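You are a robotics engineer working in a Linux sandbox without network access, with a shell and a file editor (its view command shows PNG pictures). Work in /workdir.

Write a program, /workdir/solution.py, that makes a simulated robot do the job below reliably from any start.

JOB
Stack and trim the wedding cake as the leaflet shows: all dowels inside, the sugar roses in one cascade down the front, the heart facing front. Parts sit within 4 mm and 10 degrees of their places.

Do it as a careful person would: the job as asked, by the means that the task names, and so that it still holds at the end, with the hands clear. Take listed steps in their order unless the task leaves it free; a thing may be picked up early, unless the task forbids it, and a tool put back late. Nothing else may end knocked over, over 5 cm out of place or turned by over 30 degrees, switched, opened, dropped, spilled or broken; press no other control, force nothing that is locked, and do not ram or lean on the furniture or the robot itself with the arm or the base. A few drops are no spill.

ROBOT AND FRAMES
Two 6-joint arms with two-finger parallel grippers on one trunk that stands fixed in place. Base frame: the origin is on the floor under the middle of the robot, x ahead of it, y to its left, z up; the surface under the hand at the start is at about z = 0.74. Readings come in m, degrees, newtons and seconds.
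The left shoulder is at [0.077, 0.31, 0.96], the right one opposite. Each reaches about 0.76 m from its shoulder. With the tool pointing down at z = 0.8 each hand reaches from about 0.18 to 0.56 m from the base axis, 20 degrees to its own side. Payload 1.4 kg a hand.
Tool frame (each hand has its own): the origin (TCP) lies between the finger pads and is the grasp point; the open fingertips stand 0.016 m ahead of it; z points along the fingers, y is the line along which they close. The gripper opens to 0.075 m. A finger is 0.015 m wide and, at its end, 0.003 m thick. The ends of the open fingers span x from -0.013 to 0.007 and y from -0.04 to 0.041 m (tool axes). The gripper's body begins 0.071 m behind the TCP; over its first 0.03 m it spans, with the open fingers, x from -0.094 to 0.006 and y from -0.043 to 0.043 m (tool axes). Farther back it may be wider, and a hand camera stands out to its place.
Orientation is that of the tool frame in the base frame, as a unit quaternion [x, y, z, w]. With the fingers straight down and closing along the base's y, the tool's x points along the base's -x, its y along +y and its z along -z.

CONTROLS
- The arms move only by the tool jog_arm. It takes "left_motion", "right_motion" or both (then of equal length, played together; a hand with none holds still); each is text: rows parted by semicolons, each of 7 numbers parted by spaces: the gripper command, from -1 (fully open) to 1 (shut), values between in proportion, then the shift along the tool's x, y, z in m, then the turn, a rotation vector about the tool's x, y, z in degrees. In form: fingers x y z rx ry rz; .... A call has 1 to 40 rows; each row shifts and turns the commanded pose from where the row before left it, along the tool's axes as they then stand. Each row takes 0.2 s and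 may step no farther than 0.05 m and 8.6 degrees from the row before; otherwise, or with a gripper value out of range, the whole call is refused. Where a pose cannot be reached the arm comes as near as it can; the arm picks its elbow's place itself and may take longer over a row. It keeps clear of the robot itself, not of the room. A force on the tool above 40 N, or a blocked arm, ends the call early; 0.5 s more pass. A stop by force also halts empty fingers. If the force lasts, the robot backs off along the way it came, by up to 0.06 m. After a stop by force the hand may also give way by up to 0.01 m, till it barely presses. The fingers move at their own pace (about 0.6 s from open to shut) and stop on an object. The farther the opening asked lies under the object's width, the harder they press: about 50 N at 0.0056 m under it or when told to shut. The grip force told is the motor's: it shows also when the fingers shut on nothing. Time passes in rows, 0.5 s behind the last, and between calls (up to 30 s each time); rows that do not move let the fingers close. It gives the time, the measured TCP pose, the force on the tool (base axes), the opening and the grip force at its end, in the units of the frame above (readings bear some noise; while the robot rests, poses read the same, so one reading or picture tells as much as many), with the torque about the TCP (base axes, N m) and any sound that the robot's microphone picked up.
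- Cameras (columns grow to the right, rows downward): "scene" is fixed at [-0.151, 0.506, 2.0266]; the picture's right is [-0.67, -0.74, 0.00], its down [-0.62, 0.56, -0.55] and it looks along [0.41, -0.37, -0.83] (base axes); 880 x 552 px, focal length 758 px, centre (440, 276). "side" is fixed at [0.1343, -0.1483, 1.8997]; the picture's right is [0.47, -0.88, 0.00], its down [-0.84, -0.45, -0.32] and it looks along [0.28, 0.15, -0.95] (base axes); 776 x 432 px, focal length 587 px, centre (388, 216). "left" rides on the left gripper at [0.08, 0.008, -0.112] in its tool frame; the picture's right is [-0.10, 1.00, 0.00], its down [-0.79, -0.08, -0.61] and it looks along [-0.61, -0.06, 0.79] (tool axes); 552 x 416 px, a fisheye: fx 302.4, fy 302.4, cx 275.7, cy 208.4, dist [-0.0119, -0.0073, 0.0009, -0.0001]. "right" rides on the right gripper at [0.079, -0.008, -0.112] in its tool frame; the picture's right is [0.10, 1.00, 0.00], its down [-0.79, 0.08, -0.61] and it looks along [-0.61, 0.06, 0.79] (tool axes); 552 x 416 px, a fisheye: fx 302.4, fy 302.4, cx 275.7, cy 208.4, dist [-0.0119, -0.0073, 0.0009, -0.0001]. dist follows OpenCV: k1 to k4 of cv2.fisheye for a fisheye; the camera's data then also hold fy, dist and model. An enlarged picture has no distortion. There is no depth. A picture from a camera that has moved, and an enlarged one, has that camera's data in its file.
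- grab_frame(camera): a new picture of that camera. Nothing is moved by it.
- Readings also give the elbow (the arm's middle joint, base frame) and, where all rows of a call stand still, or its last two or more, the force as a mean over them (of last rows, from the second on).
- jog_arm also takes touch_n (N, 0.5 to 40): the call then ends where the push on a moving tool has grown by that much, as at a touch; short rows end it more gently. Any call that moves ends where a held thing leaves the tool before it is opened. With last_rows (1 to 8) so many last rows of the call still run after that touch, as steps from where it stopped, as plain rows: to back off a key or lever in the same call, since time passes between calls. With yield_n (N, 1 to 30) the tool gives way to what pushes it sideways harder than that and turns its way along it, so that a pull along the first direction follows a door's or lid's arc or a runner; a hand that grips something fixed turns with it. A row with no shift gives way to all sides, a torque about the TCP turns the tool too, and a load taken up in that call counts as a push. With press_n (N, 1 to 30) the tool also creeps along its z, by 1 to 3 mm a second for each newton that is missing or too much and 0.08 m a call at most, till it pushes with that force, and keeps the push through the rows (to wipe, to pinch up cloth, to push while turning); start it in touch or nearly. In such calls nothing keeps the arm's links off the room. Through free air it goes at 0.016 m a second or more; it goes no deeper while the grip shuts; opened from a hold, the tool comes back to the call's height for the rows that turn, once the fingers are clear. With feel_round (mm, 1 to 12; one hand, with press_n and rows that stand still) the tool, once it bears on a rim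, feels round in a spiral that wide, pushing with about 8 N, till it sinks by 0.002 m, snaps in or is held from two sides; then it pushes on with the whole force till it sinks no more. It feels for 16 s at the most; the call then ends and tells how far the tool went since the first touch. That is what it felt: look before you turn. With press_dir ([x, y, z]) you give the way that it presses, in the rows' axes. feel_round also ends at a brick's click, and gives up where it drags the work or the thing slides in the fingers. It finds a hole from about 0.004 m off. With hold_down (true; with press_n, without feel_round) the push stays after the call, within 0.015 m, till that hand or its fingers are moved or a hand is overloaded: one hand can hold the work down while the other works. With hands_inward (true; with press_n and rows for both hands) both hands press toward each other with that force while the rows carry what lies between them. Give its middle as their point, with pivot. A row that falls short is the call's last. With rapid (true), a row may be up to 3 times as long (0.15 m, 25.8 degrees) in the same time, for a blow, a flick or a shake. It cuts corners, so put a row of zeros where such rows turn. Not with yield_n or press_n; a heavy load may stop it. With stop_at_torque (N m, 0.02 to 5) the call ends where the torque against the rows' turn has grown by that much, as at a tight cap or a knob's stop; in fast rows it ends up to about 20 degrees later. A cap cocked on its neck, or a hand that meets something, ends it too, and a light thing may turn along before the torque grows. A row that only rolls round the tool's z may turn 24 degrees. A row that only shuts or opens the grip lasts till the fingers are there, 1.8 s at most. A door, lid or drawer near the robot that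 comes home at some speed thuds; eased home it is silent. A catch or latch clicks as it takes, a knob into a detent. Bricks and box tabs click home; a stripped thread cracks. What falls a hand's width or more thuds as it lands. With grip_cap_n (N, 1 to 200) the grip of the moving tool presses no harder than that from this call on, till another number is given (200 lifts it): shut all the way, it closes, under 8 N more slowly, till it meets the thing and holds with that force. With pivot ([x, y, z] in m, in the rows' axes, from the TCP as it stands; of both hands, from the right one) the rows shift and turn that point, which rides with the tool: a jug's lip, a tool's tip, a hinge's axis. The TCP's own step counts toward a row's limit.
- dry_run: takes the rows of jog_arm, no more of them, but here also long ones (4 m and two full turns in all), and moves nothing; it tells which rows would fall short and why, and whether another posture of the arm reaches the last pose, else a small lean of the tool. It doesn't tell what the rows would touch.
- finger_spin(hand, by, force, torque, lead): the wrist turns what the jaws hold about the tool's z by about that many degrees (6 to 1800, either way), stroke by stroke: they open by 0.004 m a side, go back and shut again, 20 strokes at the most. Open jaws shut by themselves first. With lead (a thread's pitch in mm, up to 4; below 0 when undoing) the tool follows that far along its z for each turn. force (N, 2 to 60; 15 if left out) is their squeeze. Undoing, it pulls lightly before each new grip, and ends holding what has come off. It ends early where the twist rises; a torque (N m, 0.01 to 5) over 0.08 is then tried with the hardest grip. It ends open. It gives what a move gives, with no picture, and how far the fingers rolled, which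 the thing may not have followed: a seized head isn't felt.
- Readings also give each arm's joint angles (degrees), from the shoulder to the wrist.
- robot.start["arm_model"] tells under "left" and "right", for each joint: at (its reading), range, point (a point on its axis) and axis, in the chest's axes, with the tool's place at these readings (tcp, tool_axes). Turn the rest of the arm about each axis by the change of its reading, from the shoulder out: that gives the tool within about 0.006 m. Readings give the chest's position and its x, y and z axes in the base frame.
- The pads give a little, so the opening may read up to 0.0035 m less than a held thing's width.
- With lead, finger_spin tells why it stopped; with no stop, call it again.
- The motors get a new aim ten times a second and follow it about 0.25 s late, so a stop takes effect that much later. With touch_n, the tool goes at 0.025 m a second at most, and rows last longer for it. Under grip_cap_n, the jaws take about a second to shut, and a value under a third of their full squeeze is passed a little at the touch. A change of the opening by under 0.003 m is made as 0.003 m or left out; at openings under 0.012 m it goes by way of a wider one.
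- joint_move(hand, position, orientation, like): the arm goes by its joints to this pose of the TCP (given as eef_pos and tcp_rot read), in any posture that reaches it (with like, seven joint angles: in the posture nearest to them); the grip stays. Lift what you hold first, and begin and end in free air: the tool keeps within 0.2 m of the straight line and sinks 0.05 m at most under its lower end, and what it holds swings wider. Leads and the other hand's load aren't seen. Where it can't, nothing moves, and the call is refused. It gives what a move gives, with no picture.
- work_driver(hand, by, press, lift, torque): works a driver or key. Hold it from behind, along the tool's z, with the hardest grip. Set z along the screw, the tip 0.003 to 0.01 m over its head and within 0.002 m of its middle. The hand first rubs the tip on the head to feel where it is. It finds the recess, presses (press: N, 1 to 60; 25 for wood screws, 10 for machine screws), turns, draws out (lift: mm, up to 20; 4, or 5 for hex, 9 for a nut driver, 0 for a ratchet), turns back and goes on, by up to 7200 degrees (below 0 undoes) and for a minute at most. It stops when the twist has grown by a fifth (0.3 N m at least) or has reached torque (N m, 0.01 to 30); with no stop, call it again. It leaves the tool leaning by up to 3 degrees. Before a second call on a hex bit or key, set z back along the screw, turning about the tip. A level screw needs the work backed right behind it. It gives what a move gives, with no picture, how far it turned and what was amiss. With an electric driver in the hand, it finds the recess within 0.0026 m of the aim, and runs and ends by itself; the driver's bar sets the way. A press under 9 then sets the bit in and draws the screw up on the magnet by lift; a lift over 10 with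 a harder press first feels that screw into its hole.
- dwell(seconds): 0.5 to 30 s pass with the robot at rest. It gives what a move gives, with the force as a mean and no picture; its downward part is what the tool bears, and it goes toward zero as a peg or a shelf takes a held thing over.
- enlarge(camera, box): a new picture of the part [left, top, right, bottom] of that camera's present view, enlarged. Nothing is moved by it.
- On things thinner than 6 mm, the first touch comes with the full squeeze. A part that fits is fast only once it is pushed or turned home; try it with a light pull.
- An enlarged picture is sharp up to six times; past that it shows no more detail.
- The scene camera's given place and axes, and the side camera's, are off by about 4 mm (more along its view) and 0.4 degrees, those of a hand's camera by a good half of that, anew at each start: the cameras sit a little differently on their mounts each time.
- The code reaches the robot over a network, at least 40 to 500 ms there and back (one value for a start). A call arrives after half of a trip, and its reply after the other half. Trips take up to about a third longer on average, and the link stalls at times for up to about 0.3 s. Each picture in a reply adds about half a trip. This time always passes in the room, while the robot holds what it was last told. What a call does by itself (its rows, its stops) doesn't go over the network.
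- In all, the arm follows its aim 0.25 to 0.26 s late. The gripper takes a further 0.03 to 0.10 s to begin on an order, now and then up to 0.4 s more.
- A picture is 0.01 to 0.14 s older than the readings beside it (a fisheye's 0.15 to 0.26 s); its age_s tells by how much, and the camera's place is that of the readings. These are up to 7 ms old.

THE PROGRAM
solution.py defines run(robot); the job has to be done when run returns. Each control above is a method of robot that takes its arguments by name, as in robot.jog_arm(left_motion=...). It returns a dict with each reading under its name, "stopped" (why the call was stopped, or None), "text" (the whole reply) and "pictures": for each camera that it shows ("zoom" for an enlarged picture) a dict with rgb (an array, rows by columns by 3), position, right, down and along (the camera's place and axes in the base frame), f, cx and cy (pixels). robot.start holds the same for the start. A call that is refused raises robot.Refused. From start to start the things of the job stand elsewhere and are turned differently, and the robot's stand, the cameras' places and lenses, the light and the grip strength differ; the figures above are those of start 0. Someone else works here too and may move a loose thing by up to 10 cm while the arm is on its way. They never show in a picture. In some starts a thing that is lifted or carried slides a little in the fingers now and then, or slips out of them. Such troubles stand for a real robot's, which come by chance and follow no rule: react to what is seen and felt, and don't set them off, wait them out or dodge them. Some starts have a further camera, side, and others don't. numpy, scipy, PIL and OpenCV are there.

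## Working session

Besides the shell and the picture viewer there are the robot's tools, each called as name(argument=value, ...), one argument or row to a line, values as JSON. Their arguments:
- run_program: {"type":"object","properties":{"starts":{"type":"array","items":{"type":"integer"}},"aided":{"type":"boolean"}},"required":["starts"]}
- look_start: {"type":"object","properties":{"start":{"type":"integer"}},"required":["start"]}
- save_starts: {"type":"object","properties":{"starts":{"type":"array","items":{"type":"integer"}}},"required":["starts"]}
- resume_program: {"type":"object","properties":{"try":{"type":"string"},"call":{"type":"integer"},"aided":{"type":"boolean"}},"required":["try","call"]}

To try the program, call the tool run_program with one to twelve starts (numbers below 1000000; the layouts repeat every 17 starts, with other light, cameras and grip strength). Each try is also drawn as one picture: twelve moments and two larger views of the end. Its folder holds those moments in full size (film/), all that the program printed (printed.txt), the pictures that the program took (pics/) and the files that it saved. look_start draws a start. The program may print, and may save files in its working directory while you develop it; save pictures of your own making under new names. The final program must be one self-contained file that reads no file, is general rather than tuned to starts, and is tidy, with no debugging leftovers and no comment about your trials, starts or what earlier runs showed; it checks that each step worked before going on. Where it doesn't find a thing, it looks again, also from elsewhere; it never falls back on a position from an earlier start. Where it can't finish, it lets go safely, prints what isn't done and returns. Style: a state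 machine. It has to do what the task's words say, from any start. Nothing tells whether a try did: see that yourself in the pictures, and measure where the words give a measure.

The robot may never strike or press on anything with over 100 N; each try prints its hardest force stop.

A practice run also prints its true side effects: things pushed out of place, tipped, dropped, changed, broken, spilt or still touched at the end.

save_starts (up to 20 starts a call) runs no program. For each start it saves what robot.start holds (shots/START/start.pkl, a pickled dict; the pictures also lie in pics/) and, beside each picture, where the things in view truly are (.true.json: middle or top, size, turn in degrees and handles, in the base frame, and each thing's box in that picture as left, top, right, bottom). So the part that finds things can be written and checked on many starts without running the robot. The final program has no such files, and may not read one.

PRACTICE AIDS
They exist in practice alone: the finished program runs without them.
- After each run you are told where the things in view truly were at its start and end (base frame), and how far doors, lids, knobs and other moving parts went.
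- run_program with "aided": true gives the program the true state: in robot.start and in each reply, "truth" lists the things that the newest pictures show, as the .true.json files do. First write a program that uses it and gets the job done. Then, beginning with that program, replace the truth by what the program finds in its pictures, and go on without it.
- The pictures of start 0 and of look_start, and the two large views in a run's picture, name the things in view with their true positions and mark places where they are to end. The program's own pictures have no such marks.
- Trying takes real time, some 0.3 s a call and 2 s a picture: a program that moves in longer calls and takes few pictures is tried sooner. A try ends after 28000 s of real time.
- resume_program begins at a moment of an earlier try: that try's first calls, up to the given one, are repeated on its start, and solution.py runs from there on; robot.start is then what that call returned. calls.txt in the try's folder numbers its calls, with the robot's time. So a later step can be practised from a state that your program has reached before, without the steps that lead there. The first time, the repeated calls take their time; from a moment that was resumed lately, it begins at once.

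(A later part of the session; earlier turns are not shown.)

```bash
cd /workdir; cat src/a_geom.py src/b_view.py src/c_model.py
```

```text
import copy
import itertools
from collections import namedtuple

import cv2
import numpy as np
from numpy.linalg import inv as inverse
from scipy.spatial import ConvexHull
from scipy.spatial.transform import Rotation

# ----------------------------------------------------------------------------------------------
# Geometry (metres and degrees; a pose is a 4 x 4 matrix)
# ----------------------------------------------------------------------------------------------
MM = 0.001
UP = np.array([0.0, 0.0, 1.0])


def pose(position=(0, 0, 0), axes=None):
    matrix = np.eye(4)
    matrix[:3, 3] = position
    if axes is not None:
        matrix[:3, :3] = axes
    return matrix


def turned(vector):
    """The rotation matrix of a rotation vector in degrees."""
    return cv2.Rodrigues(np.radians(np.asarray(vector, float)))[0]


def turn_of(axes):
    """The rotation vector in degrees of a rotation matrix."""
    return np.degrees(Rotation.from_matrix(axes).as_rotvec())


def upright(position, yaw=0.0):
    return pose(position, turned(UP * yaw))


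def raised(matrix, height):
    return pose(height * UP) @ matrix


def nudged(matrix, change):
    """Shifted by the first three numbers, and turned about its own origin by the next three (base axes)."""
    return pose(matrix[:3, 3] + change[:3], turned(change[3:6]) @ matrix[:3, :3])


def squashed(factor):
    """Scales along y."""
    return np.diag([1, factor, 1, 1.0])


def carry(matrix, points):
    return np.asarray(points, float) @ matrix[:3, :3].T + matrix[:3, 3]


def yaw_of(matrix):
    return np.degrees(np.arctan2(matrix[1, 0] - matrix[0, 1], matrix[0, 0] + matrix[1, 1]))


def tilt_of(matrix):
    return np.degrees(np.arccos(np.clip(matrix[2, 2], -1, 1)))


def wrap(angle, period=360):
    return (angle + period / 2) % period - period / 2


def polar(radius, angle, z=0.0):
    angle = np.radians(angle)
    return np.stack(np.broadcast_arrays(radius * np.cos(angle), radius * np.sin(angle), z), -1)


def length(vector):
    return np.linalg.norm(vector, axis=-1)


def unit(vector):
    return vector / np.maximum(length(vector), 1e-12)[..., None]

# ----------------------------------------------------------------------------------------------
# Pictures
# ----------------------------------------------------------------------------------------------
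def ramp(value, low, high):
    return np.clip((value - low) / (high - low), 0, 1)


class View:
    """A picture together with the camera that took it."""

    def __init__(self, picture):
        self.colours = cv2.GaussianBlur(np.asarray(picture["rgb"], np.float32), (0, 0), 0.8)
        self.size = np.array(self.colours.shape[1::-1])
        self.eye = np.array(picture["position"], float)
        u, _, v = np.linalg.svd(np.array([picture["right"], picture["down"], picture["along"]], float))
        self.axes = u @ v
        self.f = picture["f"]
        self.centre = np.array([picture["cx"], picture["cy"]]) - 0.5
        self.fisheye = picture["dist"] if picture.get("model") == "fisheye" else None
        self.hidden = np.zeros(self.colours.shape[:2], np.uint8)

    def move(self, matrix):
        self.eye, self.axes = carry(matrix, self.eye), self.axes @ matrix[:3, :3].T

    def project(self, points):
        """Pixels of points given in the base frame."""
        local = (points - self.eye) @ self.axes.T
        if self.fisheye is None:
            return self.centre + self.f * local[..., :2] / np.maximum(local[..., 2:], 1e-3)
        aside = np.maximum(length(local[..., :2]), 1e-9)
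        angle = np.arctan2(aside, local[..., 2])
        bent = angle * np.polyval([*self.fisheye[::-1], 1], np.minimum(angle, 1.4) ** 2)
        return self.centre + self.f * local[..., :2] * (bent / aside)[..., None]

    def behind(self, models, margin=0.002):
        """This view with the parts masked that the models cover."""
        masked = copy.copy(self)
        masked.hidden = self.hidden.copy()
        for solid in (solid for model in models for solid in model.solids):
            depth = (solid.middle - self.eye) @ self.axes[2]
            if depth > 0.02:
                rim = along_loop(solid.outline(self.eye), 0.004)[0]
                corners = [np.clip(self.project(rim), -8000, 8000).round().astype(np.int32)]
                cv2.fillPoly(masked.hidden, corners, 1)
                cv2.polylines(masked.hidden, corners, True, 1, int(2 * margin * self.f / depth) + 1)
        return masked

    def shows(self, pixels):
        inside = np.all((pixels > 2) & (pixels < self.size - 3), -1)
        if self.fisheye is not None:
            inside &= length(pixels - self.centre) < 1.03 * self.f
        return inside & (self.sample(self.hidden, pixels)[..., 0] == 0)

    @staticmethod
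    def sample(image, pixels):
        grid = pixels.astype(np.float32).reshape(pixels.shape[0], -1, 2)
        values = cv2.remap(image, grid, None, cv2.INTER_LINEAR, borderMode=cv2.BORDER_REPLICATE)
        return values.reshape(*pixels.shape[:-1], -1)

    def tones(self, pixels):
        """Brightness, redness and yellowness at the pixels, on a log scale."""
        red, green, blue = np.moveaxis(np.log(self.sample(self.colours, pixels) + 20), -1, 0)
        return (red + green + blue) / 3, red - green, (red + green) / 2 - blue

    def likeness(self, colour, points):
        """How well the picture has the named colour at the points, from 0 to 1."""
        bright, red, yellow = self.tones(self.project(points))
        if colour == "cream":
            return ramp(bright, 4.55, 4.8) * ramp(yellow, 0.0, 0.12) * ramp(red + yellow / 2, 0.46, 0.34)
        if colour == "wood":
            return ramp(red + yellow, 0.08, 0.35) * ramp(bright, 5.45, 5.2)
        if colour == "gold":
            return ramp(yellow, 0.0, 0.2) * ramp(bright, 5.45, 5.2)
        if colour == "pink":
            return ramp(red + yellow, 0.0, 0.3)
        return ramp(red + yellow, 0.0, -0.15)


# ----------------------------------------------------------------------------------------------
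# Shapes: convex solids, and lines drawn on them
# ----------------------------------------------------------------------------------------------
class Solid:
    """The convex hull of some points. Its outline counts as an edge with the given weight."""

    def __init__(self, points, weight=1.0, planes=None):
        self.points, self.weight = np.asarray(points, float).reshape(-1, 3), weight
        self.planes = np.unique(ConvexHull(self.points).equations.round(6), axis=0) if planes is None else planes
        self.middle = (self.points.min(0) + self.points.max(0)) / 2
        self.radius = length(self.points - self.middle).max()

    def moved(self, matrix, weight):
        return Solid(carry(matrix, self.points), self.weight * weight, self.planes @ inverse(matrix))

    def entry(self, eye, rays):
        """How far along each unit ray the solid begins; infinite where the ray misses it."""
        distance = np.full(len(rays), np.inf)
        offset = self.middle - eye
        near = offset @ offset - (rays @ offset) ** 2 < self.radius ** 2
        if near.any():
            rate = rays[near] @ self.planes[:, :3].T
            rate[rate == 0] = 1e-12
            cross = -(self.planes[:, :3] @ eye + self.planes[:, 3]) / rate
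            enters = np.where(rate < 0, cross, -np.inf).max(1)
            leaves = np.where(rate > 0, cross, np.inf).min(1)
            distance[near] = np.where((enters < leaves) & (enters > 0), enters, np.inf)
        return distance

    def outline(self, eye):
        """The corners of the silhouette as it is seen from the eye."""
        along = unit(self.middle - eye)
        across = unit(np.cross(along, [0.31, 0.53, 0.79]))
        local = (self.points - eye) @ np.array([across, np.cross(along, across), along]).T
        flat = 1000 * local[:, :2] / np.maximum(local[:, 2:], 1e-4)
        return self.points[cv2.convexHull(flat.astype(np.float32), returnPoints=False)[:, 0]]


def lathe(profile, at=(0, 0, 0), sides=24):
    """The points of a round body; the profile lists (radius, height) in millimetres."""
    angles = np.arange(sides) * 360 / sides
    grown = MM / np.cos(np.pi / sides) ** 0.7
    return np.concatenate([polar(radius * grown, angles, z * MM) for radius, z in profile]) + at


def boxed(profile):
    """The points of a body with corners; the profile lists (depth, width, height) in millimetres."""
    return MM * np.array([[sx * depth / 2, sy * width / 2, z] for depth, width, z in profile
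                          for sx, sy in ((-1, -1), (-1, 1), (1, 1), (1, -1))])


def along_loop(corners, spacing, least=12):
    """Evenly spaced points on a closed line, and the line's direction at them."""
    closed = np.vstack([corners, corners[:1]])
    way = np.concatenate([[0], np.cumsum(length(np.diff(closed, axis=0)))])
    count = max(least, int(way[-1] / spacing))
    steps = (np.arange(count) + 0.5) * way[-1] / count
    piece = np.searchsorted(way, steps) - 1
    direction = unit(closed[piece + 1] - closed[piece])
    return closed[piece] + direction * (steps - way[piece])[:, None], direction


class Model:
    """Solids, and closed lines drawn on them (the rims of holes, the edges of faces)."""

    def __init__(self, solids=(), lines=()):
        self.solids, self.lines = list(solids), list(lines)

    def __add__(self, other):
        return Model(self.solids + other.solids, self.lines + other.lines)

    def moved(self, matrix, weight=1.0):
        return Model([solid.moved(matrix, weight) for solid in self.solids],
                     [(carry(matrix, line), own * weight) for line, own in self.lines])

    def bulk(self):
        """The radius of a ball around its first solid that holds it all."""
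        return max(length(solid.points - self.solids[0].middle).max() for solid in self.solids)

    def clearance(self, points, far=0.1):
        """The distance of each point from the solids, rather too small than too great, and at most far."""
        distance = np.full(points.shape[:-1], far)
        for solid in self.solids:
            around = length(points - solid.middle) - solid.radius
            near = around < distance
            if near.any():
                faces = (points[near] @ solid.planes[:, :3].T + solid.planes[:, 3]).max(1)
                distance[near] = np.minimum(distance[near], np.maximum(faces, around[near]))
        return distance

    def edges(self, eye, spacing):
        """Points on the edges that the eye sees, the edges' direction there, and their weights."""
        loops = [(solid.outline(eye), solid.weight, index) for index, solid in enumerate(self.solids) if solid.weight]
        loops += [(line, weight, -1) for line, weight in self.lines if weight]
        pieces = [along_loop(line, spacing) for line, _, _ in loops]
        points, directions = (np.concatenate(column) for column in zip(*pieces))
        weights, owners = np.repeat([loop[1:] for loop in loops], [len(piece[0]) for piece in pieces], axis=0).T
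        rays, distance = unit(points - eye), length(points - eye)
        seen = np.ones(len(points), bool)
        for index, solid in enumerate(self.solids):
            seen &= (owners == index) | (solid.entry(eye, rays) > distance - 0.0006)
        return points[seen], directions[seen], weights[seen]
```

```bash
cd /workdir; cat src/d_things.py src/e_fit.py
```

```text
# ----------------------------------------------------------------------------------------------
# The things of the job (sizes in millimetres)
# ----------------------------------------------------------------------------------------------
TABLE = 0.74
PEG_DIAGONAL = 0.0168

# How a part is held: the TCP's height over its origin and distance short of its axis; the headings (from its
# own yaw) and the lean of the hand that suit it; the opening to approach with; the opening and force of the grip.
Hold = namedtuple("Hold", "height short headings lean opening width force")
ANY_HEADING = np.arange(-180, 180, 10)


class Thing:
    """A shape and its believed place: an offset from its carrier (a thing or a hand), or from the base frame."""

    def __init__(self, name, model, rise=0.0, colour=None, footprint=None, period=360, holes=()):
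        self.name, self.model = name, model
        self.rise = rise * MM          # height of its origin above its foot
        self.colour = colour
        self.footprint = footprint     # lower and upper rim of its main body
        self.period = period           # the turn after which it looks the same
        self.holes = list(holes)
        self.sure = 0.68               # the share of its edges that a picture must confirm
        self.hold, self.weight = None, 0.0
        self.squash = 1.0              # the share of its width that the grip leaves to a soft thing
        self.carrier, self.offset, self.parts = None, None, []
        self.done = False

    @property
    def pose(self):
        return self.offset if self.carrier is None else self.carrier.pose @ self.offset

    @property
    def place(self):
        return self.pose[:3, 3]

    def put(self, offset, carrier=None):
        if self.carrier is not None:
            self.carrier.parts.remove(self)
        if carrier is not None:
            carrier.parts.append(self)
        self.carrier, self.offset = carrier, offset
        return self

    @property
    def base(self):
        """The thing on the table that carries it."""
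        return self.carrier.base if isinstance(self.carrier, Thing) else self

    @property
    def foot(self):
        return carry(self.pose, -self.rise * UP)

    @property
    def height(self):
        return max(solid.points[:, 2].max() for solid in self.model.solids) + self.rise

    @property
    def radius(self):
        return length(self.model.solids[0].points[:, :2]).max()

    def whole(self, weight=1.0):
        """Its model together with everything that it carries, whose edges get the given weight."""
        return sum((part.whole().moved(part.offset, weight) for part in self.parts), self.model)

    def placed(self):
        return self.whole().moved(self.pose)


def rims(holes, diameter, weight):
    return [(lathe([(diameter / 2, 0)], hole), weight) for hole in holes]


def make_tier(name, radius, height, peg, dowel_holes=(), rose_holes=()):
    """The origin is the middle of the top face; at yaw 0 the tier stands as the leaflet shows it."""
    rounded = [(radius - 2.8 + 2.8 * np.cos(a), 2.8 * np.sin(a) - 2.8) for a in np.radians([0, 45, 90])]
    solids = [Solid(lathe([(radius, 10 - height), *rounded], sides=48)),
              Solid(lathe([(radius + 0.3, -height), (radius + 0.3, 10 - height)], sides=48), 0.3),
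              Solid(boxed([(12, 12, 0), (12, 12, peg - 3), (8, 8, peg)]))]
    creases = [(boxed([(12, 12, 0), (12, 12, peg - 3)])[[corner, corner + 4]], 0.4) for corner in range(4)]
    footprint = lathe([(radius, 15 - height)]), lathe([(radius, 0)])
    holes = [*dowel_holes, *rose_holes]
    tier = Thing(name, Model(solids, creases + rims(dowel_holes, 13, 2) + rims(rose_holes, 6.5, 2)), height, "cream",
                 footprint, 360 if holes else 90, holes)
    tier.peg, tier.dowel_holes, tier.rose_holes = peg * MM, list(dowel_holes), list(rose_holes)
    tier.weight = 1.65e-5 * radius ** 2 * height
    tier.hold = Hold(20 * MM, 0, (-135, -45, 45, 135), 30, 0.034, 0.014, 5)
    return tier


def make_large_tier():
    tier = make_tier("large tier", 100, 80, 30, polar(46 * MM, [-45, 45, -135, 135]), polar(88 * MM, [124, 154, 184]))
    tier.model += Model([Solid(lathe([(118, -80), (118, -81)], sides=48), 0.5), Solid(lathe([(90, -81), (90, -110)]), 0)])
    tier.rise, tier.sure = 110 * MM, 0.56
    return tier


def make_dowel(name, size):
    """The origin is the lower tip."""
    dowel = Thing(name, Model([Solid(lathe([(4.5, 0), (6, 2.1), (6, size - 2.1), (4.5, size)]))]), period=10)
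    dowel.stem = size * MM
    dowel.hold = Hold((size - 8) * MM, 0, ANY_HEADING, 35, 0.032, 0.011, 25)
    return dowel


def make_rose():
    """The origin is the tip of the stem."""
    rose = Thing("rose", Model([Solid(lathe([(1.75, 0), (2.75, 1.5), (2.75, 30)], sides=16)),
                                Solid(lathe([(11, 28), (13.5, 37), (7, 42)]), 0.3)]), period=10)
    rose.stem, rose.pinkness, rose.sure = 26 * MM, 0.0, 0.6
    rose.hold = Hold(45 * MM, 6 * MM, ANY_HEADING, 40, 0.044, 0.029, 10)
    return rose


def make_holder(name, depth, width, diameter, sunk, slots):
    """A wooden block whose origin is the middle of its top face; slots lists (x, y, part)."""
    body = boxed([(depth, width, -28), (depth, width, 0)])
    holes = [MM * np.array([x, y, 0.0]) for x, y, _ in slots]
    holder = Thing(name, Model([Solid(body)], [(body[4:], 0.5)] + rims(holes, diameter, 0.7)), 28, "wood", (body[:4], body[4:]))
    for hole, (_, _, part) in zip(holes, slots):
        part.put(pose(hole - sunk * MM * UP), holder)
    return holder


def make_heart():
    """The origin is the middle of its foot; at yaw 0 it faces front."""
    foot = boxed([(22, 22, 0), (22, 22, 30)])
    bead = lathe([(2.6 * np.cos(a), 2.6 * np.sin(a)) for a in np.radians([-70, -35, 0, 35, 70])], sides=8)
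    bends = MM * np.array([(0, 0, 31.6), (0, 24.3, 55), (0, 27.6, 66), (0, 21.8, 74.4), (0, 13, 77.8), (0, 4, 73.9), (0, 0, 66.3)])
    wire = [Solid(np.vstack([bead + a * [1, side, 1], bead + b * [1, side, 1]]), 0.4)
            for side in (-1, 1) for a, b in zip(bends, bends[1:])]
    heart = Thing("heart", Model([Solid(foot), *wire], [(foot[4:], 0.5)]), 0, "gold", (foot[:4] + 0.004 * UP, foot[4:] - 0.004 * UP), 180)
    heart.sure = 0.53
    heart.hold = Hold(29 * MM, 4 * MM, (-90, 90), 40, 0.044, 0.021, 15)
    return heart


def make_leaflet():
    """The origin is the middle of its lower front edge."""
    sheet = MM * np.array([(x + thick, y, z) for x, z in ((0, 0), (152, 261)) for y in (-212.5, 212.5) for thick in (0, 2)])
    return Thing("leaflet", Model([Solid(sheet), Solid(np.vstack([sheet * [1, 0.97, 0.97] + [0.003, 0, 0], sheet * [1.2, 0.97, 0]]), 0)]))


class Slot:
    """A place for a part of some kind: its seat on the host that takes it, and how far it slides to get there."""

    def __init__(self, kind, host, seat, depth=0.0, let_go=0.0, is_hole=False):
        self.kind, self.host, self.seat, self.depth, self.is_hole = kind, host, seat, depth, is_hole
        self.let_go = let_go    # the height over the seat at which the fingers open

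    def __str__(self):
        return f"{self.kind} on the {self.host.name}"

    @property
    def pose(self):
        return self.seat if self.host is None else self.host.pose @ self.seat

    @property
    def mouth(self):
        """Where the part's foot begins to go in: the top of the hole or the tip of the peg."""
        return self.pose[:3, 3] + self.depth * UP if self.is_hole else self.host.place + self.depth * UP


def hole_for(kind, part, tier, hole, guided):
    return Slot(kind, tier, pose(hole - part.stem * UP), part.stem, part.stem - guided, True)


def peg_for(part, tier):
    """The grip narrows a soft tier's socket, so that it takes only the peg's tip till the fingers ease."""
    return Slot(part.name, tier, pose(part.rise * UP), tier.peg, tier.peg - 0.003 if part.weight else 0.001)


class World:
    """Everything that is on the table."""

    def __init__(self):
        self.large = make_large_tier()
        self.medium = make_tier("medium tier", 70, 62, 30, polar(29 * MM, [0, -120, 120]), polar(58 * MM, [186, 230]))
        self.small = make_tier("small tier", 42.5, 56, 24)
        self.long_dowels = [make_dowel("long dowel", 76) for _ in range(4)]
        self.short_dowels = [make_dowel("short dowel", 58) for _ in range(3)]
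        self.roses = [make_rose() for _ in range(5)]
        self.rack = make_holder("dowel rack", 90, 200, 13.6, 20,
                                [(25, y, dowel) for y, dowel in zip((-75, -25, 25, 75), self.long_dowels)]
                                + [(-25, y, dowel) for y, dowel in zip((-50, 0, 50), self.short_dowels)])
        self.block = make_holder("flower block", 95, 170, 7.6, 16,
                                 [(*at, rose) for at, rose in zip(((27, -60), (27, 0), (27, 60), (-27, -30), (-27, 30)), self.roses)])
        self.heart, self.leaflet = make_heart(), make_leaflet()
        self.things = [self.large, self.leaflet, self.medium, self.small, self.rack, self.block, self.heart,
                       *self.long_dowels, *self.short_dowels, *self.roses]
        self.setbacks, self.dice = 0, np.random.default_rng(0)

    def whim(self, shape):
        """Costs by chance, so that a step that has failed is not tried in just the same way again."""
        return self.dice.uniform(0, min(1.2 * self.setbacks, 4), shape)

    def leaflet_steps(self):
        """The slots in the order in which the leaflet fills them."""
        large, medium = self.large, self.medium
        roses = [(tier, hole) for tier in (large, medium) for hole in tier.rose_holes]
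        return [*(hole_for("long dowel", self.long_dowels[0], large, hole, 0.03) for hole in large.dowel_holes),
                peg_for(medium, large),
                *(hole_for("short dowel", self.short_dowels[0], medium, hole, 0.026) for hole in medium.dowel_holes),
                peg_for(self.small, medium),
                *(hole_for(colour + " rose", self.roses[0], tier, hole, 0.018)
                  for colour, (tier, hole) in zip(("blue", "pink", "blue", "pink", "blue"), roses)),
                peg_for(self.heart, self.small)]

    def spare(self, kind):
        """The parts of a kind that have yet to be set; one that is already somewhere on the cake comes first."""
        parts = [thing for thing in self.things if thing.name == kind and not thing.done]
        return [part for part in parts if part.base is self.large] or parts

    def unknown(self):
        """The things that have to be found."""
        return [thing for thing in self.things if thing.offset is None and thing is not self.leaflet]

    def cake_around(self, host):
        """The cake with the marks of one tier alone, since each has some play on its peg."""
        def shape(thing):
            return sum(map(shape, thing.parts), thing.model.moved(thing.pose, float(thing.colour == "cream")))
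        return Model(shape(self.large).solids, host.model.moved(host.pose).lines)

    def standing(self, but=None):
        """The things that are known to stand on the table itself."""
        return [thing for thing in self.things if thing.carrier is None and thing.offset is not None and thing is not but]

    def obstacles(self, but=None):
        def shape(thing):
            parts = (shape(part) for part in thing.parts if part is not but)
            return sum(parts, thing.model.moved(thing.pose))
        return sum((shape(thing) for thing in self.standing(but)), Model())


# ----------------------------------------------------------------------------------------------
# Fitting a model to the edges in a picture
# ----------------------------------------------------------------------------------------------
def nearest_edges(view, points, directions, reach):
    """For each point: its pixel, the edge's normal, the way to the best edge across it, and that edge's strength."""
    pixels = view.project(points)
    tangent = unit(view.project(points + 1e-4 * directions) - pixels)
    normal = tangent[:, ::-1] * [1, -1]
    steps = np.arange(-reach - 2, reach + 3)
    line = pixels[:, None] + steps[:, None] * normal[:, None]
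    profile = sum(view.sample(view.colours, line + side * tangent[:, None]) for side in (-1.5, 0, 1.5)) / 3
    change = length(profile[:, 2:] - profile[:, :-2])
    before, here, after = change[:, :-2], change[:, 1:-1], change[:, 2:]
    strength = here / (profile[:, 2:-2].mean(-1) + 60)
    score = np.minimum(strength, 0.15 + 0.2 * strength) * np.exp(-(steps[2:-2] / reach) ** 2)
    score *= (here >= after) & (here > before)
    best = np.arange(len(points)), score.argmax(1)
    bend = np.minimum(before[best] - 2 * here[best] + after[best], -1e-9)
    offset = steps[2:-2][best[1]] + np.clip(0.5 * (before[best] - after[best]) / bend, -0.5, 0.5)
    usable = (score[best] > 0) & view.shows(pixels) & view.shows(pixels + offset[:, None] * normal)
    return pixels, normal, offset, usable * ramp(strength[best], 0.02, 0.08)


def edge_table(view, model, placed, slopes, window, scale):
    """A row for each point on the model's visible edges: the way in pixels to the picture's edge, that edge's
    strength, the point's weight, the window, and how far each of the slopes of the pose moves the point that way."""
    local, directions, weights = model.edges(carry(inverse(placed), view.eye), 5 / scale)
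    shown = np.flatnonzero(view.shows(view.project(carry(placed, local)))) if len(local) else []
    if len(shown) < 10:
        return np.zeros((0, 4 + len(slopes)))
    points = carry(placed, local[shown])
    pixels, normal, offset, strength = nearest_edges(view, points, directions[shown] @ placed[:3, :3].T, window)
    slide = np.stack([((view.project(points + 1e-5 * axis) - pixels) * normal).sum(1) for axis in np.eye(3)], 1) / 1e-5
    rates = np.stack([(carry(slope, local[shown]) * slide).sum(1) for slope in slopes], 1)
    return np.c_[offset, strength, weights[shown], np.full(len(shown), window), rates]


def adjust(sights, place, spread, reach):
    """Finds the values with which the edges of some models lie on those of the pictures.

    sights: pairs of a view and a model. place(values): the pose of each of the models.
    spread: how far each value may be from zero.
    reach: how far from the models' edges the pictures are searched at first, in metres.
    Returns the values, and for each sight the share of the visible edges that the picture confirms.
    """
    spread, values = np.array(spread, float), np.zeros(len(spread))
    scales = np.array([view.f / length(view.eye - carry(placed, model.solids[0].middle))
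                       for (view, model), placed in zip(sights, place(values))])
    widest = np.clip(reach * scales, 3, 60)
    for windows in [*np.geomspace(widest, 3, 1 + int(2.5 * np.log(widest.max() / 3))).round().astype(int), [3] * len(sights)]:
        poses = np.array(place(values))
        slopes = np.stack([(place(values + 1e-3 * step) - poses) / 1e-3 for step in np.diag(spread)], 1)
        tables = [edge_table(*sight, *details) for sight, *details in zip(sights, poses, slopes, windows, scales)]
        table, step = np.vstack(tables), np.zeros(len(spread))
        (offset, strength, weights, window), rates = table[:, :4].T, table[:, 4:]
        for width in np.geomspace(window, np.maximum(0.7, window / 5), 6):
            trust = 0.25 * weights * strength / (width + (offset - rates @ step) ** 2 / width) ** 2
            step = np.linalg.solve(rates.T @ (rates * trust[:, None]) + np.eye(len(step)), rates.T @ (trust * offset) - values / spread)
        values = values + step * spread
    confirmed = [(table[:, 1] > 0.15) & (abs(table[:, 0] - table[:, 4:] @ step) < max(1.0, 0.0003 * scale))
                 for table, scale in zip(tables, scales)]
    return values, np.array([table[:, 2] @ good / (table[:, 2].sum() + 3) for table, good in zip(tables, confirmed)])


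def fit(view, model, guess, spread, reach):
    """Moves one model from a guess, which may be off by the spread (three shifts, three turns), onto one picture."""
    values, qualities = adjust([(view, model)], lambda values: [nudged(guess, values)], spread, reach)
    return nudged(guess, values), qualities[0]


def likely_shifts(view, model, guess, limits, step):
    """Shifts within the limits that bring the model's edges near the picture's, with their scores, the best first."""
    local, directions, weights = model.edges(carry(inverse(guess), view.eye), max(0.002, model.bulk() / 25))
    points, directions = carry(guess, local), directions @ guess[:3, :3].T
    shown = np.flatnonzero(view.shows(view.project(points))) if len(points) else []
    if len(shown) < 10:
        return []
    shown = shown[::1 + len(shown) // 120]
    points, directions, weights = points[shown], directions[shown], weights[shown]
    across = 0.7 * step * unit(np.cross(directions, points - view.eye))
    aside = view.project(points + across) - view.project(points)
    shifts = np.array(list(itertools.product(*(step * np.arange(-count, count + 1) for count in (np.array(limits) / step).round()))))
    pixels = view.project(points + shifts[:, None])
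    left, right = view.sample(view.colours, pixels + aside), view.sample(view.colours, pixels - aside)
    strength = ramp(length(left - right) / ((left + right).mean(-1) / 2 + 60), 0.03, 0.2) * view.shows(pixels)
    scores, found = strength @ weights / weights.sum(), []
    sight = unit(points.mean(0) - view.eye)
    while len(found) < 6 and scores.max() > 0:
        best = scores.argmax()
        found.append((scores[best], shifts[best]))
        scores[length(np.cross(shifts - shifts[best], sight)) < 1.6 * step] = 0
    return found


def seek(view, model, guesses, spread, tries=6):
    """Like fit, but for several guesses that may each be off by twice the spread."""
    limits = 2 * np.array(spread[:3])
    step = min(limits.max() / 5, model.bulk() / 12)
    limits = np.minimum(limits, 7 * step)
    starts = [(score, pose(shift) @ guess) for guess in guesses for score, shift in likely_shifts(view, model, guess, limits, step)]
    best = guesses[0], 0.0
    for _, start in sorted(starts, key=lambda start: -start[0])[:tries]:
        best = max(best, fit(view, model, start, spread, 1.6 * step), key=lambda trial: trial[1])
        if best[1] > 0.85:
            break
    return best
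```

```bash
cd /workdir; cat src/f_find.py src/g_arm.py
```

```text
# ----------------------------------------------------------------------------------------------
# Finding a standing thing in a picture
# ----------------------------------------------------------------------------------------------
def likely_poses(view, thing, centre, span, count):
    """Poses on the table at which the thing's footprint is filled with its colour and the ground around it is not."""
    cell = 0.004
    steps = np.arange(-span, span, cell)
    ground = np.stack(np.meshgrid(centre[0] + steps, centre[1] + steps, [TABLE + thing.rise], indexing="ij"), -1)[:, :, 0]
    levels = [ground + rim[0, 2] * UP for rim in thing.footprint]
    shown = np.all([view.shows(view.project(level)) for level in levels], 0).astype(float)
    filled = shown * np.min([view.likeness(thing.colour, level) for level in levels], 0)
    covered = (filled + shown * (1 - np.max([view.likeness("blue", level) for level in levels], 0))) / 2
    rim = thing.footprint[0]
    half = int(length(rim[:, :2]).max() / cell) + 6
    yaws = np.arange(0, 180, 10) if thing.holes == [] and thing.period == 360 else np.zeros(1)
    scores = []
    for yaw in yaws:
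        inner = np.zeros((2 * half + 1,) * 2, np.uint8)
        corners = carry(upright((0, 0, 0), yaw), rim)[:, 1::-1] / cell + half
        cv2.fillPoly(inner, [corners.round().astype(np.int32)], 1)
        outer = cv2.dilate(inner, np.ones((9, 9))) - cv2.dilate(inner, np.ones((3, 3)))
        means = []
        for zone, image in ((inner, filled), (outer, covered)):
            total, area = (cv2.filter2D(layer, -1, zone.astype(float), borderType=cv2.BORDER_CONSTANT) for layer in (image, shown))
            means.append(total / np.maximum(area, 0.6 * zone.sum()))
        scores.append(means[0] - means[1])
    best, poses = np.max(scores, 0), []
    while len(poses) < count and best.max() > 0.25:
        at = np.unravel_index(best.argmax(), best.shape)
        poses.append(upright(ground[at], yaws[np.argmax([score[at] for score in scores])]))
        best[length(ground - ground[at]) < 0.04] = 0
    return poses


def turn_by_holes(view, tier, placed):
    """The turn about its own axis that brings a tier's holes onto dark spots."""
    turns = np.arange(0, 360, 2.0)
    pixels = view.project(np.array([carry(placed @ upright((0, 0, 0), turn), tier.holes) for turn in turns]))
    bright = view.tones(pixels)[0]
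    darkness = (ramp(np.median(bright) - bright, 0.03, 0.35) * view.shows(pixels)).sum(1)
    return turns[np.argmax(darkness + 0.5 * (np.roll(darkness, 1) + np.roll(darkness, -1)))]


def best_pose(view, thing, guess, slack):
    """The pose near a guess that the picture confirms best, and how well.

    slack: how far the camera may be from where it is thought to be (metres, degrees).
    """
    model, spread = thing.whole(), (0.012, 0.012, slack[0], slack[1], slack[1], 10)
    if thing.colour != "cream":
        turns = (0, 180) if thing.period == 360 else range(0, thing.period, 15)
        return seek(view, model, [guess @ upright((0, 0, 0), turn) for turn in turns], spread, 6)
    guess = seek(view, Model(model.solids), [guess], spread)[0]
    turns = [turn_by_holes(view, thing, guess)] if thing.holes else range(0, thing.period, 30)
    return max((fit(view, model, guess @ upright((0, 0, 0), turn), spread, 0.005) for turn in turns), key=lambda trial: trial[1])


def find_leaflet(view, leaflet, cake):
    """The leaflet stands behind the cake and faces the robot."""
    trials = [fit(view, leaflet.model, upright([cake[0] + back, cake[1] + aside, TABLE], yaw), (0.03, 0.03, 0.003, 0.3, 0.3, 10), 0.03)
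              for back in (0.18, 0.22, 0.26) for aside in (-0.12, -0.06, 0, 0.06, 0.12) for yaw in (-8, 8)]
    return max(trials, key=lambda trial: trial[1])


# ----------------------------------------------------------------------------------------------
# The arms: kinematics, the shape of the hand, cameras and motion
# ----------------------------------------------------------------------------------------------
SHOULDER_OUT, UPPER_ARM, FOREARM, WRIST = 0.02, 0.26404, 0.25225, 0.0738
WRIST_TO_TCP = np.array([0.044, 0.0, 0.1664])
JOINT_LOW = np.array([-145, -86, 8, -73, -86, -116])
JOINT_HIGH = np.array([145, 116, 159, 100, 86, 116])
JOINT_GIVE = np.array([0.7, 0.7, 0.7, 3.0, 3.0, 3.0])    # degrees per newton metre
SWING_BACKLASH = 0.11
WIDE_OPEN = 0.075


class Trouble(Exception):
    """A step did not work."""


def hand_pose(position, heading, lean):
    """Fingers that point down, leaning forward along the heading, and close along a level line."""
    return upright(position, heading) @ pose(axes=turned([0, 180 - lean, 0]))


def heading_and_lean(tool):
    heading = np.degrees(np.arctan2(-tool[0, 1], tool[1, 1]))
    return heading, np.degrees(np.arctan2(tool[:3, 2] @ polar(1, heading), -tool[2, 2]))


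def joints_of(root, tools):
    """Swing, lift, elbow bend, wrist pitch, wrist yaw and roll for one or many tool poses."""
    across, along = tools[..., :3, 0], tools[..., :3, 2]
    wrist = tools[..., :3, 3] - tools[..., :3, :3] @ WRIST_TO_TCP - root
    swing = np.arctan2(wrist[..., 1], wrist[..., 0])
    out = polar(1, np.degrees(swing))
    yaw = np.arcsin((along * np.cross(UP, out)).sum(-1))
    slope = np.arctan2((along * out).sum(-1), along[..., 2]) % (2 * np.pi)
    level = np.cos(slope)[..., None] * out - np.sin(slope)[..., None] * UP
    roll = np.arctan2((across * np.cross(along, level)).sum(-1), (across * level).sum(-1))
    ahead = length(wrist[..., :2]) - SHOULDER_OUT - WRIST * np.sin(slope)
    above = wrist[..., 2] - WRIST * np.cos(slope)
    bend = np.arccos(np.clip((ahead ** 2 + above ** 2 - UPPER_ARM ** 2 - FOREARM ** 2) / (2 * UPPER_ARM * FOREARM), -1, 1))
    lift = np.arctan2(ahead, above) - np.arctan2(FOREARM * np.sin(bend), UPPER_ARM + FOREARM * np.cos(bend))
    return np.degrees(np.stack([swing, lift, bend, slope - lift - bend, yaw, roll], -1))


def links_of(root, joints):
    """The frames at the elbow, at the wrist's two joints and at the TCP."""
    swing, lift, bend, pitch, yaw, roll = joints
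    frames = [upright(root, swing) @ pose([SHOULDER_OUT, 0, 0])]
    for angle, link in ((lift, UPPER_ARM), (bend, FOREARM), (pitch, WRIST)):
        frames.append(frames[-1] @ pose(axes=turned([0, angle, 0])) @ pose(link * UP))
    return [*frames[1:], frames[-1] @ pose(axes=turned([-yaw, 0, 0]) @ turned(roll * UP)) @ pose(WRIST_TO_TCP)]


def tool_of(root, joints):
    return links_of(root, joints)[-1]


def sag(root, joints, weight):
    """The angles by which a weight in the fingers pulls the joints back."""
    levers = np.array([tool_of(root, joints + step)[2, 3] for step in np.degrees(1e-4) * np.eye(6)]) - tool_of(root, joints)[2, 3]
    return JOINT_GIVE * weight * levers / 1e-4


def between(start, end, shift, turn):
    """Poses from after the start up to the end, no farther apart than the given shift and turn."""
    way, twist = end[:3, 3] - start[:3, 3], turn_of(start[:3, :3].T @ end[:3, :3])
    count = int(max(length(way) / shift, length(twist) / turn)) + 1
    return [pose(start[:3, 3] + share * way, start[:3, :3] @ turned(share * twist)) for share in np.arange(1, count + 1) / count]


def gripper_model(opening):
    """The gripper as its own camera sees it."""
    tip = [(5.3, 0.2, 16), (5.3, 3.2, 16), (-6.7, 0.2, 16), (-6.7, 2, 16)]
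    waist = [(6, 0.2, -10), (6, 7, -10), (-32, 1.5, -10), (-32, 5, -10)]
    root = [(6, 22.7, -48), (6, 1, -62), (6, 26.5, -62), (-90, 8, -62), (-90, 9, -62)]
    fingers = [Solid((MM * np.array(piece) + [0, opening / 2, 0]) * [1, side, 1])
               for side in (-1, 1) for piece in (tip + waist, waist + root)]
    return Model([*fingers, Solid(boxed([(110, 110, -62), (110, 110, -100)]) - [0.044, 0, 0], 0)])


def gripper_balls(opening):
    """Balls (x, y, z, radius) that stand for the fingers, the gripper's body, its camera and the wrist."""
    finger = MM * np.array([(x, y, z, 0) for z, near, far, thick in
                            ((16, 6, -6, 3), (5, 6, -16, 5), (-8, 6, -27, 7), (-22, 6, -40, 12), (-36, 6, -53, 18), (-48, 6, -68, 24), (-58, 6, -93, 27))
                            for x, y in ((near, 0), (near, thick), (far, 0), (far, 2 + thick / 3))])
    body = [(x, y, -80, 18) for x in (-78, -44, -10) for y in (-32, 0, 32)]
    body += [(82, 0, -114, 28), (50, 0, -122, 15), (20, 0, -128, 15), (-44, 0, -120, 42), (-44, 0, -170, 48), (-44, 0, -220, 52)]
    return np.vstack([(finger + [0, opening / 2, 0, 0]) * [1, side, 1, 1] for side in (-1, 1)] + [MM * np.array(body)])


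class Camera:
    """A camera that is fixed in the room."""

    pose = np.eye(4)
    slack = (0.004, 0.5)

    def __init__(self, robot, name):
        self.robot, self.name = robot, name
        self.lens = View(robot.start["pictures"][name])

    def look(self, at=None, radius=None):
        """A new picture, enlarged around a point if one is given."""
        if at is None:
            view = View(self.robot.grab_frame(camera=self.name)["pictures"][self.name])
        else:
            local, size = carry(inverse(self.pose), at), self.lens.size
            half = np.clip(self.lens.f * radius / length(local - self.lens.eye), 40, size.min() / 2 - 1)
            middle = np.clip(self.lens.project(local), half, size - half)
            box = [int(edge) for edge in (*(middle - half), *(middle + half))]
            view = View(self.robot.enlarge(camera=self.name, box=box)["pictures"]["zoom"])
        view.eye, view.axes = self.lens.eye, self.lens.axes
        view.move(self.pose)
        return view


class Arm(Camera):
    """An arm with its gripper and camera.

    The readings are off by some degrees and millimetres. What the camera tells about that is kept
    as a correction, so that `pose` and all goals are true poses in the base frame.
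    """

    slack = (0.015, 3.0)

    def __init__(self, robot, name):
        super().__init__(robot, name)
        self.root = np.add(robot.start["chest position"], [*robot.start["arm_model"][name]["point"][0][:2], 0])
        self.shift, self.twist = np.zeros(3), np.eye(3)
        self.parts, self.grip, self.load = [], -1.0, 0.0
        self.swing = None
        self.lead = np.outer([-1, 1], [0.3, 1.0, 0.6, 0.5, 0.42, 0.3])
        self.take(robot.start)
        self.command = self.motors
        self.lens.move(inverse(self.reading))

    def take(self, reply):
        axes = Rotation.from_quat(reply[self.name + "_tcp_rot"]).as_matrix()
        self.motors = pose(reply[self.name + "_eef_pos"], axes)
        swing = joints_of(self.root, self.motors)[0]
        self.swing = swing if self.swing is None else np.clip(self.swing, swing - SWING_BACKLASH, swing + SWING_BACKLASH)
        self.reading = upright(self.root, self.swing - swing) @ pose(-self.root) @ self.motors
        self.opening = reply[self.name + "_grip_width"]

    @property
    def pose(self):
        return pose(self.reading[:3, 3] + self.shift, self.reading[:3, :3] @ self.twist)

    def as_read(self, tool):
        return pose(tool[:3, 3] - self.shift, tool[:3, :3] @ self.twist.T)

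    def correct(self, matrix):
        true = matrix @ self.pose
        self.shift, self.twist = true[:3, 3] - self.reading[:3, 3], self.reading[:3, :3].T @ true[:3, :3]

    def calibrate(self):
        """Finds the camera's true place on the hand from the fingers in its picture."""
        view = self.look()
        view.move(inverse(self.pose))
        fingers, quality = fit(view, gripper_model(self.opening), np.eye(4), (0.002,) * 3 + (0.25,) * 3, 0.006)
        if quality > 0.45:
            self.lens.move(inverse(fingers))
        return quality > 0.45

    def gripper(self):
        return gripper_model(self.opening).moved(self.pose)

    def balls(self):
        """The hand and what it holds, in the tool's frame."""
        corners = [point for part in self.parts for solid in part.whole().moved(part.offset).solids
                   for point in solid.points[::1 + len(solid.points) // 24]]
        return np.vstack([gripper_balls(self.opening), *([*corner, 0] for corner in corners)])

    def bulk(self, tool=None):
        """The room that the hand and the forearm take up."""
        tool = self.pose if tool is None else tool
        around, balls = unit(np.array(list(itertools.product((-1, 0, 1), repeat=3)))), gripper_balls(self.opening)
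        forearm = [frame[:3, 3] + 0.04 * around for frame in links_of(self.root, joints_of(self.root, tool))[:2]]
        return Model([Solid(carry(tool, balls[:, None, :3] + balls[:, None, 3:] * around)), Solid(forearm)])

    def rows(self, commands):
        """The text of a motion from the present commanded pose through these."""
        changes = [inverse(before) @ after for before, after in zip([self.command, *commands], commands)]
        rows = [" ".join(f"{value:.6f}" for value in (self.grip, *change[:3, 3], *turn_of(change[:3, :3]))) for change in changes]
        return {self.name + "_motion": "; ".join(rows)}

    def can_go(self, *goals):
        """Asks the robot whether the arm would get through the goals without meeting the trunk or the other arm."""
        return "fall short" not in self.robot.dry_run(**self.rows([self.as_read(goal) for goal in goals]))["text"]

    def jog(self, commands, **options):
        """Sends the commanded poses as rows. Returns why the call was stopped, if it was."""
        steps = [step for before, after in zip([self.command, *commands], commands) for step in between(before, after, 0.048, 8.3)]
        for first in range(0, len(steps), 40):
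            reply = self.robot.jog_arm(**self.rows(steps[first:first + 40]), **options)
            self.take(reply)
            if reply["stopped"] or "commanded pose is now" in reply["text"] or "out of reach" in reply["text"]:
                self.command = self.motors
                return reply["stopped"] or "fell short"
            self.command = steps[first:first + 40][-1]
        return None

    def go(self, *goals, pace=0.03, free=True):
        """Moves in straight lines through the goals, by at most `pace` metres a row.

        Each joint trails its command by an angle that depends on the load and on the way it turns. The
        commands lead by that angle, which is learnt from the moves that end in free air.
        """
        path = [self.reading]
        for goal in goals:
            path += between(path[-1], self.as_read(goal), pace, 200 * pace)
        angles = joints_of(self.root, np.array(path))
        lead, anchor, way, commands = self.trail(), angles[0], np.zeros(6, int), []
        for before, after in zip(angles, angles[1:]):
            turning = abs(after - anchor) > 0.05
            way, anchor = np.where(turning, np.sign(after - anchor), way).astype(int), np.where(turning, after, anchor)
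            lead = np.where(turning, self.lead[(way + 1) // 2, range(6)], np.clip(lead, *self.lead))
            commands += [joints + lead + sag(self.root, joints, self.load) for joints in ([after] if commands else [before, after])]
        stopped = self.jog([tool_of(self.root, np.clip(joints, JOINT_LOW, JOINT_HIGH)) for joints in commands + commands[-1:]])
        if free and not stopped:
            self.learn(way, abs(angles[-1] - angles[0]).max() > 4)
        return stopped

    def trail(self):
        now = joints_of(self.root, self.reading)
        return joints_of(self.root, self.command) - now - sag(self.root, now, self.load)

    def learn(self, way, far):
        trail = self.trail()
        for joint in np.flatnonzero(way):
            side = (way[joint] + 1) // 2
            error = trail[joint] - self.lead[side, joint]
            self.lead[side, joint] += 0.7 * error
            self.lead[1 - side, joint] += 0.4 * error * far
            play = np.clip(self.lead[1, joint] - self.lead[0, joint], 0.3, 3.5)
            self.lead[1 - side, joint] = self.lead[side, joint] - way[joint] * play

    def open(self, opening):
        self.grip = float(np.clip(1 - 2 * opening / WIDE_OPEN, -1, 1))
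        self.jog([self.command])

    def close(self, force):
        self.grip = 1.0
        self.jog([self.command], grip_cap_n=force)

    def hold(self, part, offset):
        """Notes that the fingers have taken the part."""
        part.put(offset, self)
        self.load, part.squash = part.weight, self.opening / PEG_DIAGONAL if part.weight else 1.0

    def release(self, offset, carrier=None):
        """Notes that the part has left the fingers, and where it is now (None: unknown)."""
        self.load, self.parts[0].squash = 0.0, 1.0
        self.parts[0].put(offset, carrier)

    def wait(self, seconds):
        self.take(self.robot.dwell(seconds=seconds))
```

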